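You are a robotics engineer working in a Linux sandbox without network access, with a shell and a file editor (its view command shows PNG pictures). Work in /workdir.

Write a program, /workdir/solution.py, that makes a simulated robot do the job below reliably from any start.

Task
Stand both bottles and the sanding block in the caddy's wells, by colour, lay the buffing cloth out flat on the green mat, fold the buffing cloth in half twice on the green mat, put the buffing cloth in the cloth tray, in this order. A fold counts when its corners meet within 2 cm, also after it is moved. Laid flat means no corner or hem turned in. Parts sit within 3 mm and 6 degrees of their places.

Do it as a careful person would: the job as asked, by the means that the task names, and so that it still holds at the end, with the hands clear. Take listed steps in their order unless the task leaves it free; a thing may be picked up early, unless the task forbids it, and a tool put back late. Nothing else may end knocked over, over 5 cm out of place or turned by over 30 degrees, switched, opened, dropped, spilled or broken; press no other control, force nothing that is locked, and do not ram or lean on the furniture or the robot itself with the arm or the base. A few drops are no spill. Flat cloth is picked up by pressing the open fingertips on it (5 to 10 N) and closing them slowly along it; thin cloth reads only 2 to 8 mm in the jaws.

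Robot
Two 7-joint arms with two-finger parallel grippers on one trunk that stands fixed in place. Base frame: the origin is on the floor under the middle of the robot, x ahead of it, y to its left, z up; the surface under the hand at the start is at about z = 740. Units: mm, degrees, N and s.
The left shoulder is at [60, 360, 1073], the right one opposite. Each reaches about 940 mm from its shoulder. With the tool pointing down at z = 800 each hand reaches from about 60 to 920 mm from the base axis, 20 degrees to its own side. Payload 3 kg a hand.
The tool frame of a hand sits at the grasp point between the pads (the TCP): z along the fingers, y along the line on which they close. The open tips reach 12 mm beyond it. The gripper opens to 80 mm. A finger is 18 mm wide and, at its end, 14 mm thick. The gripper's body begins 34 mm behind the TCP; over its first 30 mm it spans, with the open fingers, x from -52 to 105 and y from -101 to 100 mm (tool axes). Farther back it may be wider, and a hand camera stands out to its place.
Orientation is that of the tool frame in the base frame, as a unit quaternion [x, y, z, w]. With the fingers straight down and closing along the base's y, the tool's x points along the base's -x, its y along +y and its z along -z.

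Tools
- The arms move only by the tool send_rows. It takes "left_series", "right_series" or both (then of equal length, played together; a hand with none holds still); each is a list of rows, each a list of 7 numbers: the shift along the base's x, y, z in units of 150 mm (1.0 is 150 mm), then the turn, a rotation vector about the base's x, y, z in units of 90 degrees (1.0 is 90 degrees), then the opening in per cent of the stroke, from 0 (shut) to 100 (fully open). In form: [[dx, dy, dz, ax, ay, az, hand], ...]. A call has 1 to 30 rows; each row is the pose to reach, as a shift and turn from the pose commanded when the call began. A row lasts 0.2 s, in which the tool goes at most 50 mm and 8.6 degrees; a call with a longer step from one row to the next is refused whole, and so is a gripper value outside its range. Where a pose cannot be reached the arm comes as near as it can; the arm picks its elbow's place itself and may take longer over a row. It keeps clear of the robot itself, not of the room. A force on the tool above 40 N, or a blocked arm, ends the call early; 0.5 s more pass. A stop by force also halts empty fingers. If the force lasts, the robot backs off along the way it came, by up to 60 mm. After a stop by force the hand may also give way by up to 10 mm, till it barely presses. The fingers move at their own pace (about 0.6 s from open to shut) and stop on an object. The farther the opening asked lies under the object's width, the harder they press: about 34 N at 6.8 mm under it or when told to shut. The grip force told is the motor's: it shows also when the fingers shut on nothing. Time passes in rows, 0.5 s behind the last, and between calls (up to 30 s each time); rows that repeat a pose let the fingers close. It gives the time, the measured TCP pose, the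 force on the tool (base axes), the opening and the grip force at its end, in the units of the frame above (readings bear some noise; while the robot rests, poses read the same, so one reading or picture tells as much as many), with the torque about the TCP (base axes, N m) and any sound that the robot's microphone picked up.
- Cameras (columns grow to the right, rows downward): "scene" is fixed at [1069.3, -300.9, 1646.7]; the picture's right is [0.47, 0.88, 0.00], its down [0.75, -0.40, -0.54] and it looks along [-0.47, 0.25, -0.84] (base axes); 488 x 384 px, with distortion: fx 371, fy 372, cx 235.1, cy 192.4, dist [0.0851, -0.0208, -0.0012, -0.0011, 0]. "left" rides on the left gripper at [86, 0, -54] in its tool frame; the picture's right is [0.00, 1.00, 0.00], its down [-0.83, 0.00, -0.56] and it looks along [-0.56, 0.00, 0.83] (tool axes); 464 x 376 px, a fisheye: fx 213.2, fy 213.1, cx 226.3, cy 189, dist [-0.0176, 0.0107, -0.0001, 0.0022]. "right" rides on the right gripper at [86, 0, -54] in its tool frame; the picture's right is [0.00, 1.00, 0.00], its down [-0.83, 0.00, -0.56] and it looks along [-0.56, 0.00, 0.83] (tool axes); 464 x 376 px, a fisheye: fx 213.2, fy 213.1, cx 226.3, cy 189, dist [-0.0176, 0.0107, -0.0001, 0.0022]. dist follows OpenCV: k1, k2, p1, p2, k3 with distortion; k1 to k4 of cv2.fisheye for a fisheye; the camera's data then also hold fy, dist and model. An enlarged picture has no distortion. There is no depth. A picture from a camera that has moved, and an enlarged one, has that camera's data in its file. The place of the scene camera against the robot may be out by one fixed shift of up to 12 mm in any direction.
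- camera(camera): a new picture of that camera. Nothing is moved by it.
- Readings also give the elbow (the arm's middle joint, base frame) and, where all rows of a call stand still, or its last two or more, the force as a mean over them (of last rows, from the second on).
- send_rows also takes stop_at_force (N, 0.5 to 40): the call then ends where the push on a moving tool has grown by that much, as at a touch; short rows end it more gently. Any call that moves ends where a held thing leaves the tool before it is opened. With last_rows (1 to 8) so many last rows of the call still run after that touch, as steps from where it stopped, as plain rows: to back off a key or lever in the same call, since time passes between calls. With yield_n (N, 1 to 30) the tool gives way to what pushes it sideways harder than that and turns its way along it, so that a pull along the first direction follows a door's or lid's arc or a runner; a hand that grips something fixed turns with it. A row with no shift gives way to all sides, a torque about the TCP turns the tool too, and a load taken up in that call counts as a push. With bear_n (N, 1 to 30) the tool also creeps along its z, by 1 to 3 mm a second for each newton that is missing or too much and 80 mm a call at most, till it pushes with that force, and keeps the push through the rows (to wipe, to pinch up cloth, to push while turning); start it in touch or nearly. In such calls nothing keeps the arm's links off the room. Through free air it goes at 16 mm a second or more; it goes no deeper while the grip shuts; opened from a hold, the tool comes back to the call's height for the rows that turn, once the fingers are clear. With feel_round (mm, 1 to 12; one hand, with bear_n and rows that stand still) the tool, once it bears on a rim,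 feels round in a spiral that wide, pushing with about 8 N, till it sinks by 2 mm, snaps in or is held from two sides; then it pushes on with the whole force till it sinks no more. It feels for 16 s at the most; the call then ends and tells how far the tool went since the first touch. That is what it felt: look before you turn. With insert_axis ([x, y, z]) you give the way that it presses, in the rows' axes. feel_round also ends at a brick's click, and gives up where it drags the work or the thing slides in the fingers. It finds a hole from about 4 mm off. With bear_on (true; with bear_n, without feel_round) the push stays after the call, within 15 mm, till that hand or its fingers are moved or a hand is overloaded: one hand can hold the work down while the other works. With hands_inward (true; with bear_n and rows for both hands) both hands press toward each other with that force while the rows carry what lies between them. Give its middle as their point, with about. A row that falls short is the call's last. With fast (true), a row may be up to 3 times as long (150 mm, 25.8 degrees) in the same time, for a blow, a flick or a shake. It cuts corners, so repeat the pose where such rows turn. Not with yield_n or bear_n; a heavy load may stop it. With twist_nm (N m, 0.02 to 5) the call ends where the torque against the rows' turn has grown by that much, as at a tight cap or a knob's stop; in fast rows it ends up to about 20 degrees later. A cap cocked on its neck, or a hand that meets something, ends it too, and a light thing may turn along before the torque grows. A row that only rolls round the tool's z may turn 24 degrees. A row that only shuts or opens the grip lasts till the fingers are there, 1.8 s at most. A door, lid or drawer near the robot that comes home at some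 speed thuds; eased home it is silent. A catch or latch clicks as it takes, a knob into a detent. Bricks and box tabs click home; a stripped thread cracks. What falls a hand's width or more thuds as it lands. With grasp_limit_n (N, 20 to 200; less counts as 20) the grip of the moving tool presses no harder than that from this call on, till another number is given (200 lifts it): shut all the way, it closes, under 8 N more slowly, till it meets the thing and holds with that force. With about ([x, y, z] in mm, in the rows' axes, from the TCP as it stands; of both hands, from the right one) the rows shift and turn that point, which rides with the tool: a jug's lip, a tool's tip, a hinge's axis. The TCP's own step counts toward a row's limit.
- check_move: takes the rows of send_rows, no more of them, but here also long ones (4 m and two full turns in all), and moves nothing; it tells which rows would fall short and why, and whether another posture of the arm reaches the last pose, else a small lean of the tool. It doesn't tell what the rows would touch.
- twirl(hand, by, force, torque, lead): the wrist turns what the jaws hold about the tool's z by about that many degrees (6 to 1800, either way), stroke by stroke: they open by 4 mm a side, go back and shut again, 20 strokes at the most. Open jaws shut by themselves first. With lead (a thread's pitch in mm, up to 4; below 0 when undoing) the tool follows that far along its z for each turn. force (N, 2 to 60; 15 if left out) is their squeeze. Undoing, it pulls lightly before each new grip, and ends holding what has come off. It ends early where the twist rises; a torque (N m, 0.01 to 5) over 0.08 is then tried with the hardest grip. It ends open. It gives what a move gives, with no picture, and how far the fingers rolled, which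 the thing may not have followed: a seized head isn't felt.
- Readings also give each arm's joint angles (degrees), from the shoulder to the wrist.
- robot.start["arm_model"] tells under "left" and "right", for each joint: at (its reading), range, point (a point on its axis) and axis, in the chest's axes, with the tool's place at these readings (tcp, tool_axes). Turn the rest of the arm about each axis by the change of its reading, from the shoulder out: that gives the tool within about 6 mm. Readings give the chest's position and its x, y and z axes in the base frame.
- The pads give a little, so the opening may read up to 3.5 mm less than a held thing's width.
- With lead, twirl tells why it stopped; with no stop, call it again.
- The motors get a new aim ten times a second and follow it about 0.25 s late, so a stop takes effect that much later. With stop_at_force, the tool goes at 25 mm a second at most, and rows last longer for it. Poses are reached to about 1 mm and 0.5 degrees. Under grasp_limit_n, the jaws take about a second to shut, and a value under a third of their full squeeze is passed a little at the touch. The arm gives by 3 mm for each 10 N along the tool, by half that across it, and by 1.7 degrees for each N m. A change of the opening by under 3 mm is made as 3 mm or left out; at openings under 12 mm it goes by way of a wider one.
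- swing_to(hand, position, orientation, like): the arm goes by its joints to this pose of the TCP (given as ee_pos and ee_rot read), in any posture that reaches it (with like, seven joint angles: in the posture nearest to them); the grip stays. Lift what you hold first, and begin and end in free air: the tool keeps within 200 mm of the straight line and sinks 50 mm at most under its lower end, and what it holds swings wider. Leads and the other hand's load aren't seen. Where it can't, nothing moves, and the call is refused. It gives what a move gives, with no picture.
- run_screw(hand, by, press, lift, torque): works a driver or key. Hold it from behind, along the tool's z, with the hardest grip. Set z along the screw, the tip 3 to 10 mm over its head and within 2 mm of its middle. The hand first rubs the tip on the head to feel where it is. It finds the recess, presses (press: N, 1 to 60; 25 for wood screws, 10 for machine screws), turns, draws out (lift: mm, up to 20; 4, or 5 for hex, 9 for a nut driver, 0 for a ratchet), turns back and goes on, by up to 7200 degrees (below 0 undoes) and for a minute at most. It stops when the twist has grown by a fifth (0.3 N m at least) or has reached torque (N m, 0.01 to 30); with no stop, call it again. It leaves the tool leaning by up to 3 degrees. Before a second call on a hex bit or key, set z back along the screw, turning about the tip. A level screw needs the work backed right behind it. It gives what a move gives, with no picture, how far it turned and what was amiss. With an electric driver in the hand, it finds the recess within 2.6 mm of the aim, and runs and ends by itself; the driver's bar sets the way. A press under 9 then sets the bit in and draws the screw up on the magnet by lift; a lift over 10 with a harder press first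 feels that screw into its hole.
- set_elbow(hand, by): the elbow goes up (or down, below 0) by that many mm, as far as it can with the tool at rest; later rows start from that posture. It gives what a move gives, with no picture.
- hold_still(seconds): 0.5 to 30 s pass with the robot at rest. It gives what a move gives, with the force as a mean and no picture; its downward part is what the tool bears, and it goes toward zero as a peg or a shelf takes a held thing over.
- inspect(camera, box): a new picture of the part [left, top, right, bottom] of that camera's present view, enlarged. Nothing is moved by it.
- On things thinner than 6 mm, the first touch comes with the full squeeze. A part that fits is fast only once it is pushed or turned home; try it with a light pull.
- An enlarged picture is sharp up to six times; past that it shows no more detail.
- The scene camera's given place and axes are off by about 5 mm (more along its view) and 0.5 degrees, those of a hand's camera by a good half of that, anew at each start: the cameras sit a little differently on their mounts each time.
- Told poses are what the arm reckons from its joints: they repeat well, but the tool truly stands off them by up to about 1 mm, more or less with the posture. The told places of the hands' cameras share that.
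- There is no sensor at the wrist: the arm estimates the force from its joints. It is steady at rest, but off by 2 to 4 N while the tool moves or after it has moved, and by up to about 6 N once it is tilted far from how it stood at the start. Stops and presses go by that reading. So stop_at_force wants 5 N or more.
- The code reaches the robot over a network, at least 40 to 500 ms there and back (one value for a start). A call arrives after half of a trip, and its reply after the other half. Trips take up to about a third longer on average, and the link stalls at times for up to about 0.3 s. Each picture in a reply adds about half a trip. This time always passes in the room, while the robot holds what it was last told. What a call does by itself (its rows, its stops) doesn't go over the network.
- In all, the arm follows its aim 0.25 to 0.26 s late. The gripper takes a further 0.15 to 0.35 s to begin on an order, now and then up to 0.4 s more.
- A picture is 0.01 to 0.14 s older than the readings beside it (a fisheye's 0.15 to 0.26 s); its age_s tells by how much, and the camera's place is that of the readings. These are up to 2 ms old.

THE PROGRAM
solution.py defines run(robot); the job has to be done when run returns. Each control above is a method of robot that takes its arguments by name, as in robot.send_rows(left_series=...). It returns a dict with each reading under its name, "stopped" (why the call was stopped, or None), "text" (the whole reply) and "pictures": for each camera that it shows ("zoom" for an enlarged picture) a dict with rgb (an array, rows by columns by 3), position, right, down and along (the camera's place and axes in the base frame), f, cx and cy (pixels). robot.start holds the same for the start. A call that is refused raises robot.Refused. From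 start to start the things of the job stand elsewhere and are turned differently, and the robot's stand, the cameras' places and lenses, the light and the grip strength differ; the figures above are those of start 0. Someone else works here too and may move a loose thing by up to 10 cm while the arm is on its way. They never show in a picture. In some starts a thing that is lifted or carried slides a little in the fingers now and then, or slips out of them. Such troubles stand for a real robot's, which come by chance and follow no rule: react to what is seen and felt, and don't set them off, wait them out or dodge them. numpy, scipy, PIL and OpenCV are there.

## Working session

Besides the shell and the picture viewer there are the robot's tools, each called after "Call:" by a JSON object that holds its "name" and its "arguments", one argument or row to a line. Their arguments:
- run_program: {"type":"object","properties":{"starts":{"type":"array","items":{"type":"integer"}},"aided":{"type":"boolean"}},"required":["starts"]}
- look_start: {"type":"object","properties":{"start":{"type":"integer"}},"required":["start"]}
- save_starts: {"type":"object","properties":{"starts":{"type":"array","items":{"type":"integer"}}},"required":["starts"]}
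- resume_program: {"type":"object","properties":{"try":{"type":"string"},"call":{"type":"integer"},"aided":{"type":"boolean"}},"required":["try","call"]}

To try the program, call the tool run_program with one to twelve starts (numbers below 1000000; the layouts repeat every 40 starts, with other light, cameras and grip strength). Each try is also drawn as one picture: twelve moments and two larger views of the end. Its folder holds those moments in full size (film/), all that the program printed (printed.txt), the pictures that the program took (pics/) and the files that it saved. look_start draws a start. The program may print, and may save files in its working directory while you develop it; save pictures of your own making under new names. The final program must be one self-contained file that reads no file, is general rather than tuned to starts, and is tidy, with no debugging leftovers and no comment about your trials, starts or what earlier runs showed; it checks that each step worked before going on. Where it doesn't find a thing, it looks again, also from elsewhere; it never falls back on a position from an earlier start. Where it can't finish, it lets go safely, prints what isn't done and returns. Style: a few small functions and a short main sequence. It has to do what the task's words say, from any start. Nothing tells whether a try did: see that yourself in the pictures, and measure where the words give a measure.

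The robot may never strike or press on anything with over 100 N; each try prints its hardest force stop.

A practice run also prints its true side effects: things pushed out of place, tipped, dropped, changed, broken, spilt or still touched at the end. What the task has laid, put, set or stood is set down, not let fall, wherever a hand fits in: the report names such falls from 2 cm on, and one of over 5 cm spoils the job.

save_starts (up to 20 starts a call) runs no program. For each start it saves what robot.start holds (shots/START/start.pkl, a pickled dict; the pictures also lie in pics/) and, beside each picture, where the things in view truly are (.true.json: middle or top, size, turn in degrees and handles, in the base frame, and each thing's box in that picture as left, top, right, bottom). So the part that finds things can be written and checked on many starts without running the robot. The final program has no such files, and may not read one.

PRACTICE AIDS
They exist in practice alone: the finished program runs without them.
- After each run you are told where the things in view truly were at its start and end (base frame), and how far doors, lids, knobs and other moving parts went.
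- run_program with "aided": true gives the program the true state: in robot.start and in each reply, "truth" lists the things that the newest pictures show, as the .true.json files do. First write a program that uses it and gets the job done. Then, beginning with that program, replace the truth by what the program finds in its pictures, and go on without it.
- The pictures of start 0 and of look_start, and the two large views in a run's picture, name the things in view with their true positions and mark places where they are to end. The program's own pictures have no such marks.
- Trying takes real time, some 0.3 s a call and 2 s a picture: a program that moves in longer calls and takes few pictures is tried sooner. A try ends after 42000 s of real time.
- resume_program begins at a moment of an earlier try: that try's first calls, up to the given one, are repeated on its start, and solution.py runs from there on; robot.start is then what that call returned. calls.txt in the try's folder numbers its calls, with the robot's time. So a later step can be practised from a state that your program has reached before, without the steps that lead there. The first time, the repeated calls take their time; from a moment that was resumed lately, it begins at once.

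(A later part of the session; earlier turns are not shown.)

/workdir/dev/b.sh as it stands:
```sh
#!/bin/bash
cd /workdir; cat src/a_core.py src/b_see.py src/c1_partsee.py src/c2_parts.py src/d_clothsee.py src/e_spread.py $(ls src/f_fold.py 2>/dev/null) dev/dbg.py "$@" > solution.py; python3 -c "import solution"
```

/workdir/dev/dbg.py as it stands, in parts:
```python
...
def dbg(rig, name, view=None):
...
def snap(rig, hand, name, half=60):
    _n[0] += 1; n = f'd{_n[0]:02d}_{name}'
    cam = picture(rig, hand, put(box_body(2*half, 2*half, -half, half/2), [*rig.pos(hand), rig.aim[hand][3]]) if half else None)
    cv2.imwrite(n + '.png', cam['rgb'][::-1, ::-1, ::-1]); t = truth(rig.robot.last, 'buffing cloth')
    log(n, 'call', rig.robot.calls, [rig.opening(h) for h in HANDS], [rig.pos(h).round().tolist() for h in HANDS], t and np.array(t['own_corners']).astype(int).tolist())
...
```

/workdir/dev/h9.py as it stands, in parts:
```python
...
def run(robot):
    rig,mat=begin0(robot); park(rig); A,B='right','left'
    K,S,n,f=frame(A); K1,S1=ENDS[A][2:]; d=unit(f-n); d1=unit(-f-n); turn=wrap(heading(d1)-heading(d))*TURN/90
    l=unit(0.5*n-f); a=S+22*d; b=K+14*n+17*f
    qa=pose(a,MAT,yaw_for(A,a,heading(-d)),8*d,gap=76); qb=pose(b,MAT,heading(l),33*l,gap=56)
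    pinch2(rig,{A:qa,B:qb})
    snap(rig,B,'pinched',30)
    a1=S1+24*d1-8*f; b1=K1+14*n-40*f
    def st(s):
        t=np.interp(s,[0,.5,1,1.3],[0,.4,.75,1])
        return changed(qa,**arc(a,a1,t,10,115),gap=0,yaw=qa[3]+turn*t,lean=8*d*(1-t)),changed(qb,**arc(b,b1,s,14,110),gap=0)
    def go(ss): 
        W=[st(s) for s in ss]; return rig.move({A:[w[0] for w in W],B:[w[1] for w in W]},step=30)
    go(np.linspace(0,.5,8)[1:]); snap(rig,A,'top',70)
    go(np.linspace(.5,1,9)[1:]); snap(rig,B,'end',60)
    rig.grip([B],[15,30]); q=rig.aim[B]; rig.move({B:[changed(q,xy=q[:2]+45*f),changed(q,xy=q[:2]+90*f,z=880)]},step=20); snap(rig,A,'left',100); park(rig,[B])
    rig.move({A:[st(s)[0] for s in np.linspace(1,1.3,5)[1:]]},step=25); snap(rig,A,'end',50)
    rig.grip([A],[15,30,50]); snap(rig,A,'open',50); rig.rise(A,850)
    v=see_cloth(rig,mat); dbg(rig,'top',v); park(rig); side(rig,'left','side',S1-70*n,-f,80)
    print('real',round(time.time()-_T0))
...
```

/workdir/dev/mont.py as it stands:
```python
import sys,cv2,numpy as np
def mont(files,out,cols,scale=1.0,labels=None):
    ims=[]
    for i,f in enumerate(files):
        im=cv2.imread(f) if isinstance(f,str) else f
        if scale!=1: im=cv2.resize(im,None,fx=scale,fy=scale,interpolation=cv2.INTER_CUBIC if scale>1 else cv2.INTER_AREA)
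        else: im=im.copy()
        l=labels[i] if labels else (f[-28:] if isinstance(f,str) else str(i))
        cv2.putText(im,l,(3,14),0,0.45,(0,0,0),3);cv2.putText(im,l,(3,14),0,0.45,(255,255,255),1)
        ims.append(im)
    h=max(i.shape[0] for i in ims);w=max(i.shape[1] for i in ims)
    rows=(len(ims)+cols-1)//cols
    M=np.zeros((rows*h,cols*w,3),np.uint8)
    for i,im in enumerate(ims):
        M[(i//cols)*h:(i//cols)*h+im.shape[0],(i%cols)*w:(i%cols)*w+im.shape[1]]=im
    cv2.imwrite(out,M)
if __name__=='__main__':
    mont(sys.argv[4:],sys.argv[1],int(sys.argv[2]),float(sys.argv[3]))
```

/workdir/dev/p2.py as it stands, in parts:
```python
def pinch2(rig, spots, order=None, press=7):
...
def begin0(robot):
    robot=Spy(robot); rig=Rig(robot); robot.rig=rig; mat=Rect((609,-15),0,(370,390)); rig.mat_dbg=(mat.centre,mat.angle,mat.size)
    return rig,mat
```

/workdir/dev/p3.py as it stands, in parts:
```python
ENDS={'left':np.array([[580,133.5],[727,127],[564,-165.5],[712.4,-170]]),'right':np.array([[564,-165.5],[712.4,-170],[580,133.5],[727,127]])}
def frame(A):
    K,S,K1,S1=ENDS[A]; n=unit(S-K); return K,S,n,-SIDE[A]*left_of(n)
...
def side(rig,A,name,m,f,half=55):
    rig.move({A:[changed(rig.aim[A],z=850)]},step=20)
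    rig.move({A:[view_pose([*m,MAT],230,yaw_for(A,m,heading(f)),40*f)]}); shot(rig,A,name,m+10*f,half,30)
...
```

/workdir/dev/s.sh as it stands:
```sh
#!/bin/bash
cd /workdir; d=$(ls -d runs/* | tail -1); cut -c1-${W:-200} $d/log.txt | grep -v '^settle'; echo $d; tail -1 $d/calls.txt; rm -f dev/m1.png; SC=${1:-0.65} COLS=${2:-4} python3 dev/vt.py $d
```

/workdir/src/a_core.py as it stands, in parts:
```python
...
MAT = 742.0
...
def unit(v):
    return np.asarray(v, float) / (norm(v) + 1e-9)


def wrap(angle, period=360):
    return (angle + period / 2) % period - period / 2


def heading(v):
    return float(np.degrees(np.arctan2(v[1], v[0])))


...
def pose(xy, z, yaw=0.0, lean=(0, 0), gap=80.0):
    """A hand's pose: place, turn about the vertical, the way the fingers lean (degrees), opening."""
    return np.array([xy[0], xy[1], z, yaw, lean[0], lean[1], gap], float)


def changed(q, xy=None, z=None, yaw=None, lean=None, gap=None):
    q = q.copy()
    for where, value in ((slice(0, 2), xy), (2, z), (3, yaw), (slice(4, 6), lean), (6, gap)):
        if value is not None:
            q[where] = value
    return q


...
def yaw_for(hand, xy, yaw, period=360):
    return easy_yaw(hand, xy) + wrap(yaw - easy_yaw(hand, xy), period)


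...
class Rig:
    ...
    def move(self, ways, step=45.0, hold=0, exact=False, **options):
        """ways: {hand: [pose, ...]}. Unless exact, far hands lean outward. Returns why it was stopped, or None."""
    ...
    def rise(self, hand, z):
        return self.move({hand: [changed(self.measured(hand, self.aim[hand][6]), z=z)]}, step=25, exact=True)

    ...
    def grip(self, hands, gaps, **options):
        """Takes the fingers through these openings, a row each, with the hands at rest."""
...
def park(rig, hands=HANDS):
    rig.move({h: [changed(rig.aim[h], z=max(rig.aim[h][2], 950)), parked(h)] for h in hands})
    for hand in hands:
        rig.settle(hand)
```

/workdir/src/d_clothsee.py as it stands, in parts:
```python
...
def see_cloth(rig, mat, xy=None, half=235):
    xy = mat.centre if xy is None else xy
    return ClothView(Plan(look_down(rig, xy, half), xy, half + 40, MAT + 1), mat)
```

```bash
cd /workdir && dev/s.sh 0.75 4
```

```text
squeezed right 3.2 [711.3 112.8 756.1] [0.7, 0.2, 0.0]
  call 11 left hand out of reach, approached as far as the arm can: row 8 (row 8: the arm would meet the other arm; short by 17.0 mm and 3.0 degrees)
K [580.  133.5] [592.46586031 138.61749429]
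  call 13 left hand out of reach, approached as far as the arm can: row 1 (row 1: the arm would meet the other arm; short by 38.0 mm and 2.0 degrees)
  call 14 left hand out of reach, approached as far as the arm can: row 1 (row 1: the arm would meet the other arm; short by 24.0 mm and 1.0 degrees)
  call 15 left hand out of reach, approached as far as the arm can: row 1 (row 1: the arm would meet the robot's body; short by 0.0 mm and 0.0 degrees)
squeezed left 0.0 [553.8 184.8 989. ] [1.5, 1.3, 0.1]
d02_pinched call 18 [0.0, 3.2] [[554.0, 185.0, 989.0], [710.0, 99.0, 775.0]] [[717, 98, 761], [712, -155, 743], [718, -152, 744], [719, 96, 767]]
  call 19 left hand out of reach, approached as far as the arm can: row 1 (row 1: the arm would meet the other arm; short by 4.0 mm and 0.0 degrees)
d03_top call 20 [0.0, 3.2] [[560.0, 176.0, 966.0], [710.0, 98.0, 776.0]] [[716, 98, 762], [712, -155, 743], [718, -152, 744], [719, 96, 768]]
  call 21 left hand out of reach, approached as far as the arm can: row 1 (row 1: the arm would meet the other arm; short by 20.0 mm and 0.0 degrees)
d04_end call 22 [0.0, 3.2] [[559.0, 170.0, 963.0], [709.0, 82.0, 788.0]] [[716, 81, 774], [712, -155, 743], [718, -152, 745], [718, 79, 780]]
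d05_end call 23 [0.0, 3.2] [[559.0, 170.0, 963.0], [709.0, 82.0, 788.0]] [[716, 81, 774], [712, -155, 743], [718, -152, 745], [718, 79, 779]]
  call 25 left hand out of reach, approached as far as the arm can: row 3 (row 3: the arm would meet the other arm; short by 14.0 mm and 0.0 degrees)
  call 26 left hand out of reach, approached as far as the arm can: row 1 (row 1: the arm would meet the other arm; short by 43.0 mm and 0.0 degrees)
d06_open call 29 [40.1, 50.2] [[520.0, 330.0, 1190.0], [709.0, 82.0, 788.0]] [[722, 78, 744], [712, -155, 743], [718, -152, 745], [723, 80, 751]]
d07_top t 300.0 call 33 [40.1, 80.0] [[725, 84, 744], [712, -155, 743], [718, -152, 745], [725, 85, 751]] 0.45
8 side call 37 [[725, 84, 744], [712, -155, 743], [718, -152, 745], [725, 85, 751]]
runs/053_start0
131 310.8 s inspect
```

View /workdir/dev/m1.png

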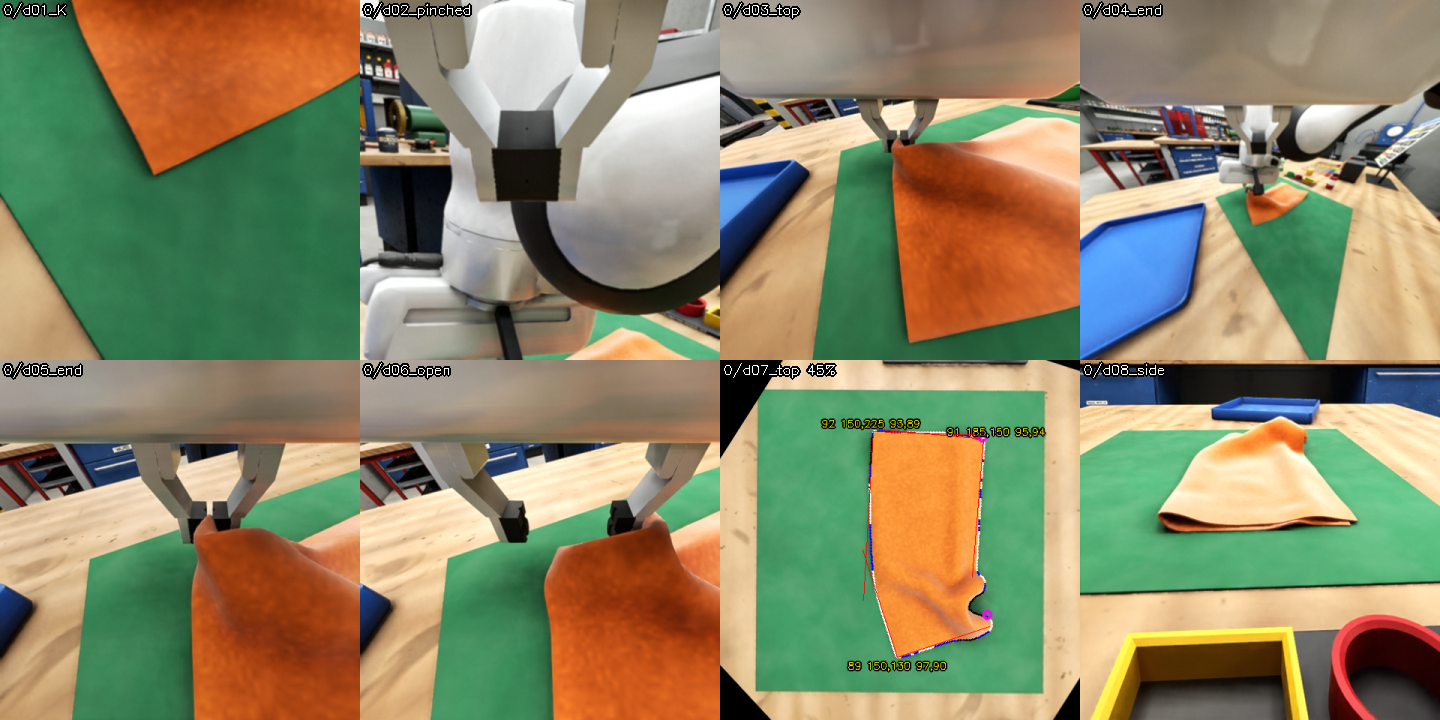

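```bash
cd /workdir && grep -v -e settle -e pinch -e STOP runs/039_start0/log.txt | cut -c1-150; cat dev/g2.py | head -24; grep -v settle runs/036_start0/log.txt | cut -c1-190 | head -8; grep -v settle runs/038_start0/log.txt | cut -c1-190 | tail -3;  SC=0.6 COLS=6 python3 dev/vt.py $(ls runs/036_start0/d0[1-6]*) $(ls runs/038_start0/d0* | tail -6)
```

```text
left 4 7 34 0 0.0 before [0. 3. 3.] [ 4. -2.  1.] lifted [3. 4. 2.] [ 1. -1.  1.]
right 4 10 40 0 2.9 before [3. 4. 2.] [ 1. -1.  1.] lifted [-1. -6.  4.] [-19.   0.  20.]
left 8 16 70 30 2.3 before [-1. -6.  4.] [-10.  -8.   0.] lifted [ 4. -6.  3.] [-5. -7.  0.]
right 13 13 66 45 3.0 before [ 4. -5.  4.] [-5. -7.  0.] lifted [ 2. -6.  4.] [-14.  -1.  10.]
left 2 12 44 0 7.6 before [ 2. -5.  4.] [-10.  -3.   1.] lifted [ 0. -3.  3.] [-5. -4.  0.]
right 7 7 34 0 1.7 before [ 1. -1.  4.] [-5. -4.  0.] lifted [ 2. -1.  4.] [-21.   3.   0.]
left 4 12 50 20 4.2 before [ 3. -1.  4.] [-9. -4.  0.] lifted [ 2. -1.  9.] [ 1. -5.  3.]
d08_top t 519.8 call 115 [80.0, 80.0] [[626, 103, 743], [643, -156, 744], [644, -161, 747], [630, 104, 743]] 0.4

def run(robot):
    rig,mat=begin(robot)
    K,S,K1,S1=np.array([[564,-165.5],[712.4,-170],[580,133.5],[727,127]])
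    park(rig)
    n=unit(S-K); f=left_of(n); d0=unit(n-f); c0=unit(n+f)
    a=S-13*d0; b=K+8*c0
    qa,qb=pose(a,MAT,heading(-d0),-18*d0,gap=56),pose(b,MAT,heading(d0),18*d0,gap=30)
    pinch2(rig,{'right':qa,'left':qb},['right','left'])
    for h in HANDS: snap(rig,h,'pinched',30)
    a1=S1-9*n-36*f; b1=K1+6*n-30*f
    def st(s):
        z=MAT+16+26*s+108*(1-abs(2*s-1)**1.6); t=np.interp(s,[0,.35,.85,1],[0,40,40,28])
        return tipped(changed(qa,xy=a+(a1-a)*s,z=z,gap=0),-t*f),tipped(changed(qb,xy=b+(b1-b)*s,z=z,gap=0),-t*f)
    def go(ss): 
        W=[st(s) for s in ss]; return rig.move({'right':[w[0] for w in W],'left':[w[1] for w in W]},step=30)
    go(np.linspace(0,.5,8)[1:]); snap(rig,'right','top',70)
    go(np.linspace(.5,1,9)[1:]); snap(rig,'right','end',50); snap(rig,'left','end',50)
    rig.grip(HANDS,[15,30]); snap(rig,'right','open',50); snap(rig,'left','open',50)
    let_go(rig,HANDS,40)
    v=see_cloth(rig,mat); dbg(rig,'top',v)
    print('real',round(time.time()-_T0))
  call 6 right hand out of reach, approached as far as the arm can: row 12 (row 12: the arm would meet the other arm; short by 8.0 mm and 0.0 degrees)
pinch [('right', 1.3, array([595., 126., 759.]))]
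d01_raised call 13 [70.9, 0.9] [[662.0, 115.0, 802.0], [595.0, 86.0, 836.0]] [[703, 120, 743], [705, -168, 747], [707, -169, 749], [701, 123, 747]]
d02_under call 15 [70.9, 0.9] [[660.0, 83.0, 785.0], [596.0, 84.0, 836.0]] [[703, 119, 743], [705, -168, 747], [707, -169, 749], [700, 120, 746]]
d03_shut call 17 [2.5, 0.9] [[659.0, 83.0, 785.0], [596.0, 85.0, 836.0]] [[706, 119, 760], [705, -168, 747], [707, -169, 749], [708, 118, 768]]
  call 19 right hand out of reach, approached as far as the arm can: row 1 (row 1: the arm would meet the other arm; short by 12.0 mm and 0.0 degrees)
d04_alone call 20 [2.5, 23.9] [[659.0, 80.0, 785.0], [589.0, 88.0, 846.0]] [[709, 119, 762], [705, -168, 747], [707, -169, 749], [709, 118, 769]]
  call 21 left hand out of reach, approached as far as the arm can: row 5 (row 5: the arm would meet the other arm; short by 6.0 mm and 2.0 degrees)
d04_end call 12 [2.5, 80.0] [[657.0, -139.0, 776.0], [517.0, -319.0, 1191.0]] [[718, -162, 788], [705, -168, 743], [706, -171, 744], [676, -157, 752]]
d05_end t 297.7 call 13 [2.5, 80.0] [[718, -162, 789], [705, -168, 743], [706, -171, 744], [676, -157, 752]] 0.25
d06_top t 317.3 call 20 [80.0, 80.0] [[724, -173, 746], [705, -168, 743], [706, -171, 744], [683, -161, 750]] 0.28
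```

View /workdir/dev/m1.png

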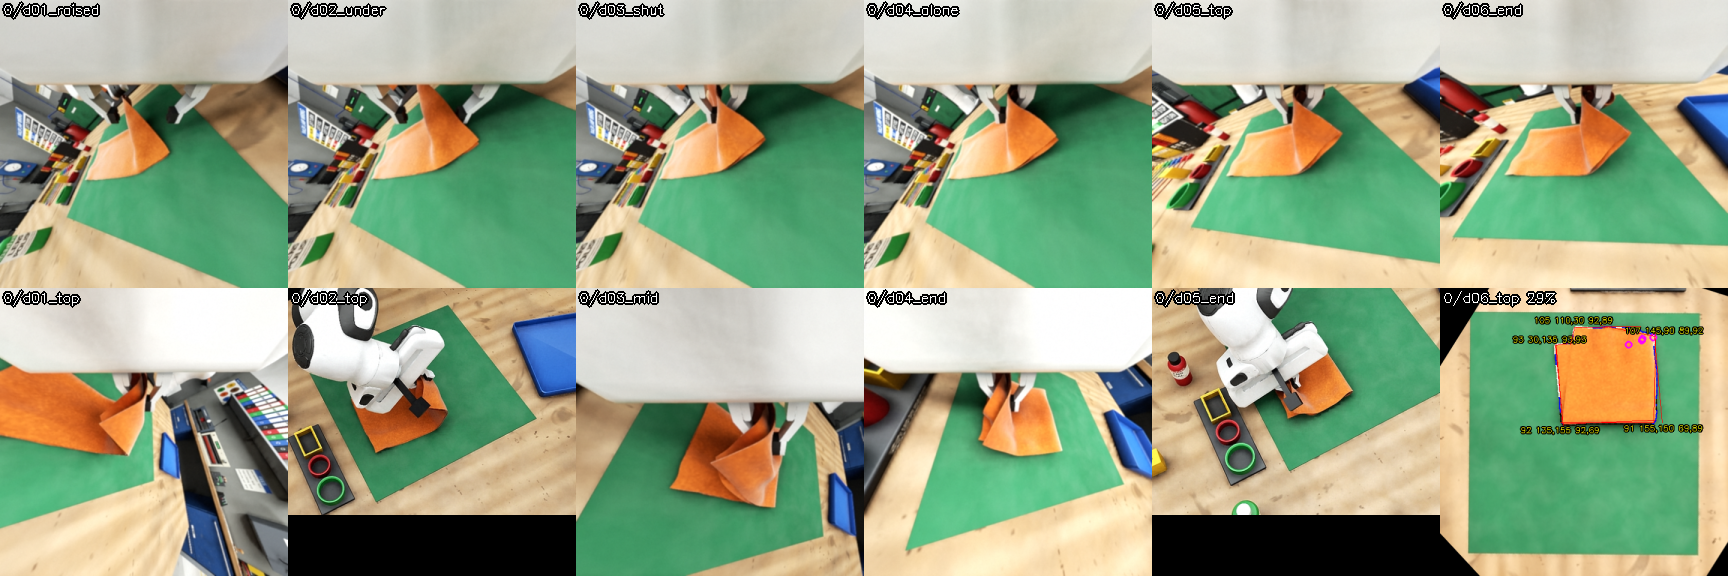

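```bash
cd /workdir && sed -i 's/l=unit(0.5\*n-f); a=S+22\*d; b=K+14\*n+17\*f/l=n; a=S+22*d; b=K+9*n+12*f/; s/33\*l,gap=56/24*l,gap=46/; s/pinch2(rig,{A:qa,B:qb})/pinch2(rig,{A:qa,B:qb},[A,B])/; s/b1=K1+14\*n-40\*f/b1=K1+10*n-34*f/; s/8\*d,gap=76/15*d,gap=76/; s/lean=8\*d/lean=15*d/' dev/h9.py && dev/b.sh dev/p2.py dev/p3.py dev/h9.py
```

```text
(no output)
```

Call:
{"name": "resume_program", "arguments": {
  "try": "021_start0",
  "call": 94,
  "aided": true
}}

```text
start 0: the program ran to its end; ended at 313 s after 32 calls; force stops 0; side effects: none; picture: runs/054_start0/film.png
truly, at the start (base frame, mm): polish bottle middle [852.0, -316.0, 790.0], turned -155.0 degrees; sealant bottle middle [525.0, -319.0, 786.0], turned 58.0 degrees; sanding block middle [676.0, -437.0, 763.0], turned -91.0 degrees; buffing cloth middle [568.0, 45.0, 763.0], its own corners [[608.0, -19.0, 743.0], [663.0, 52.0, 767.0], [519.0, 28.0, 743.0], [504.0, -41.0, 753.0]], 22% lying open; green mat top [609.0, -15.0, 742.0], turned 90.0 degrees; cloth tray top [691.0, 353.0, 744.0], turned 73.0 degrees; polishing caddy middle [680.0, -285.0, 754.0], turned -180.0 degrees; red plug middle [583.0, -530.0, 746.0], turned 90.0 degrees; right lamp cluster middle [485.0, -601.0, 804.0], turned 90.0 degrees; red plug middle [583.0, -580.0, 746.0], turned 90.0 degrees; red test lead middle [702.0, -555.0, 742.0]; cloth tray middle [691.0, 353.0, 752.0], turned 73.0 degrees; blue plug middle [583.0, -630.0, 746.0], turned 90.0 degrees; blue plug middle [583.0, -680.0, 746.0], turned 90.0 degrees
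truly, at the end (base frame, mm): polish bottle middle [852.0, -316.0, 790.0], turned -155.0 degrees; sealant bottle middle [525.0, -319.0, 786.0], turned 58.0 degrees; sanding block middle [676.0, -437.0, 763.0], turned -91.0 degrees; buffing cloth middle [654.0, 48.0, 748.0], its own corners [[721.0, 116.0, 743.0], [682.0, 3.0, 748.0], [723.0, 131.0, 759.0], [723.0, 110.0, 745.0]], 25% lying open; green mat top [609.0, -15.0, 742.0], turned 90.0 degrees; cloth tray top [691.0, 353.0, 744.0], turned 73.0 degrees; cloth tray middle [691.0, 353.0, 752.0], turned 73.0 degrees
real 131
```

```bash
cd /workdir && dev/s.sh 0.75 4
```

```text
pinch [('right', 2.7, array([ 695., -153.,  756.])), ('left', 8.6, array([ 578., -152.,  758.]))]
d01_pinched call 13 [8.6, 2.7] [[578.0, -152.0, 758.0], [695.0, -153.0, 756.0]] [[721, 116, 743], [707, -164, 747], [708, -167, 750], [723, 107, 746]]
d02_top call 15 [2.1, 2.7] [[580.0, -28.0, 867.0], [702.0, -50.0, 863.0]] [[721, 116, 743], [717, -52, 844], [721, -54, 860], [724, 107, 746]]
d03_end call 17 [2.1, 2.7] [[593.0, 95.0, 777.0], [700.0, 46.0, 837.0]] [[721, 116, 743], [679, 0, 749], [709, 48, 847], [724, 107, 746]]
d04_left call 20 [30.0, 2.5] [[584.0, 196.0, 869.0], [707.0, 39.0, 844.0]] [[721, 116, 743], [682, -3, 749], [716, 41, 854], [724, 107, 746]]
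d05_end call 23 [79.6, 2.5] [[521.0, 330.0, 1190.0], [710.0, 102.0, 768.0]] [[721, 116, 743], [682, 4, 749], [717, 108, 779], [722, 110, 746]]
d06_open call 25 [79.6, 49.6] [[521.0, 330.0, 1190.0], [710.0, 102.0, 769.0]] [[721, 116, 743], [682, 3, 748], [716, 129, 771], [723, 110, 747]]
d07_top t 301.2 call 28 [79.6, 80.0] [[721, 116, 743], [682, 3, 748], [723, 131, 759], [723, 110, 745]] 0.25
8 side call 32 [[721, 116, 743], [682, 3, 748], [723, 131, 759], [723, 110, 745]]
runs/054_start0
126 313.1 s inspect
```

View /workdir/dev/m1.png

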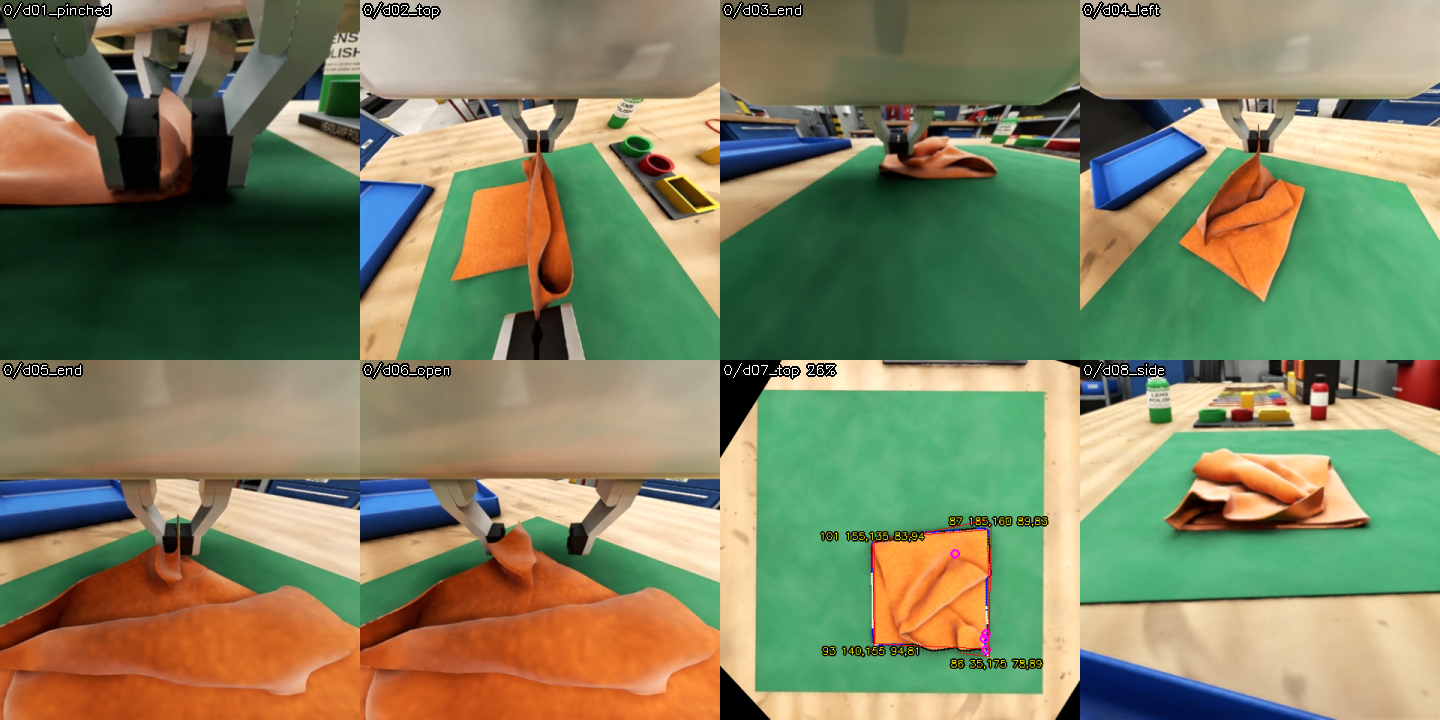

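```bash
cd /workdir && cat > dev/i2.py <<'EOF'

def arc(a,a1,s,z1,top,bow=0): 
    s=np.clip(s,0,1); return dict(xy=a+(a1-a)*s+bow*np.sin(np.pi*s)**.5,z=MAT+14+z1*s+top*(1-abs(2*s-1)**1.7))
def run(robot):
    rig,mat=begin0(robot); park(rig); A,B='right','left'
    K,S,n,f=frame(A); K1,S1=ENDS[A][2:]; d=unit(f-n); d1=unit(-f-n); turn=wrap(heading(d1)-heading(d))*TURN/90
    l=n; a=S+BITE*d; b=K+9*n+12*f
    qa=pose(a,MAT,yaw_for(A,a,heading(-d)),15*d,gap=80); qb=pose(b,MAT,heading(l),24*l,gap=46)
    pinch2(rig,{A:qa,B:qb},[A,B])
    snap(rig,A,'pinched',30)
    a1=S1+BITE*d1-8*f; b1=K1+12*n-36*f
    def st(s):
        t=np.interp(s,[0,.7,1,1.3],[0,.7,.93,1])
        return changed(qa,**arc(a,a1,t,10,108,-4*n),gap=0,yaw=qa[3]+turn*np.interp(s,[0,.5,1,1.3],[0,.5,.5,1]),lean=15*d*min(1,(1.3-s)/.3)),changed(qb,**arc(b,b1,s,14,105,5*n),gap=0)
    def go(ss): 
        W=[st(s) for s in ss]; return rig.move({A:[w[0] for w in W],B:[w[1] for w in W]},step=30)
    go(np.linspace(0,.5,8)[1:]); snap(rig,A,'top',70)
    go(np.linspace(.5,1,9)[1:]); snap(rig,B,'end',60)
    rig.grip([B],[15,30]); q=rig.aim[B]; rig.move({B:[changed(q,xy=q[:2]+50*f,z=q[2]-3),changed(q,xy=q[:2]+90*f,z=880)]},step=20); snap(rig,A,'left',80); park(rig,[B])
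    rig.move({A:[st(s)[0] for s in np.linspace(1,1.3,5)[1:]]},step=25); snap(rig,A,'end',50)
    rig.grip([A],[15,30,50]); snap(rig,A,'open',50); rig.rise(A,850)
    v=see_cloth(rig,mat); dbg(rig,'top',v); park(rig); side(rig,'left','side',S1-70*n,-f,80)
    print('real',round(time.time()-_T0))
TURN,BITE=90,26
EOF
dev/b.sh dev/p2.py dev/p3.py dev/i2.py
```

```text
(no output)
```

Call:
{"name": "resume_program", "arguments": {
  "try": "021_start0",
  "call": 94,
  "aided": true
}}

```text
start 0: the program ran to its end; ended at 309 s after 33 calls; force stops 0; side effects: none; picture: runs/055_start0/film.png
truly, at the start (base frame, mm): polish bottle middle [852.0, -316.0, 790.0], turned -155.0 degrees; sealant bottle middle [525.0, -319.0, 786.0], turned 58.0 degrees; sanding block middle [676.0, -437.0, 763.0], turned -91.0 degrees; buffing cloth middle [568.0, 45.0, 763.0], its own corners [[608.0, -19.0, 743.0], [663.0, 52.0, 767.0], [519.0, 28.0, 743.0], [504.0, -41.0, 753.0]], 22% lying open; green mat top [609.0, -15.0, 742.0], turned 90.0 degrees; cloth tray top [691.0, 353.0, 744.0], turned 73.0 degrees; polishing caddy middle [680.0, -285.0, 754.0], turned -180.0 degrees; red plug middle [583.0, -530.0, 746.0], turned 90.0 degrees; right lamp cluster middle [485.0, -601.0, 804.0], turned 90.0 degrees; red plug middle [583.0, -580.0, 746.0], turned 90.0 degrees; red test lead middle [702.0, -555.0, 742.0]; cloth tray middle [691.0, 353.0, 752.0], turned 73.0 degrees; blue plug middle [583.0, -630.0, 746.0], turned 90.0 degrees; blue plug middle [583.0, -680.0, 746.0], turned 90.0 degrees
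truly, at the end (base frame, mm): polish bottle middle [852.0, -316.0, 790.0], turned -155.0 degrees; sealant bottle middle [525.0, -319.0, 786.0], turned 58.0 degrees; sanding block middle [676.0, -437.0, 763.0], turned -91.0 degrees; buffing cloth middle [657.0, 61.0, 751.0], its own corners [[732.0, 103.0, 743.0], [725.0, 82.0, 771.0], [731.0, 107.0, 769.0], [733.0, 100.0, 746.0]], 22% lying open; green mat top [609.0, -15.0, 742.0], turned 90.0 degrees; cloth tray top [691.0, 353.0, 744.0], turned 73.0 degrees; cloth tray middle [691.0, 353.0, 752.0], turned 73.0 degrees
real 126
```

```bash
cd /workdir && dev/s.sh 0.75 4
```

```text
pinch [('right', 3.8, array([ 694., -150.,  756.])), ('left', 7.2, array([ 577., -153.,  757.]))]
d01_pinched call 13 [7.2, 3.8] [[577.0, -153.0, 757.0], [694.0, -150.0, 756.0]] [[732, 103, 743], [697, -154, 757], [706, -163, 755], [732, 99, 747]]
d02_top call 15 [2.1, 3.6] [[586.0, -30.0, 864.0], [697.0, -24.0, 866.0]] [[732, 103, 743], [702, -24, 868], [716, -24, 866], [733, 99, 747]]
d03_end call 17 [2.1, 3.6] [[593.0, 98.0, 772.0], [704.0, 84.0, 788.0]] [[732, 103, 743], [709, 83, 789], [723, 83, 788], [733, 100, 747]]
d04_left call 20 [30.0, 3.6] [[594.0, 187.0, 880.0], [704.0, 84.0, 788.0]] [[732, 103, 743], [709, 83, 789], [723, 83, 788], [733, 100, 747]]
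  call 21 left hand out of reach, approached as far as the arm can: row 1 (row 1: the arm would meet the other arm; short by 13.0 mm and 0.0 degrees)
d05_end call 24 [30.0, 3.6] [[520.0, 330.0, 1190.0], [708.0, 102.0, 768.0]] [[732, 103, 743], [712, 105, 771], [722, 114, 772], [733, 100, 746]]
d06_open call 26 [30.0, 49.6] [[520.0, 330.0, 1190.0], [708.0, 101.0, 769.0]] [[732, 103, 743], [726, 86, 771], [731, 107, 771], [733, 100, 746]]
d07_top t 297.0 call 29 [30.0, 79.8] [[732, 103, 743], [725, 82, 771], [731, 107, 769], [733, 100, 746]] 0.22
8 side call 33 [[732, 103, 743], [725, 82, 771], [731, 107, 769], [733, 100, 746]]
runs/055_start0
127 309.2 s inspect
```

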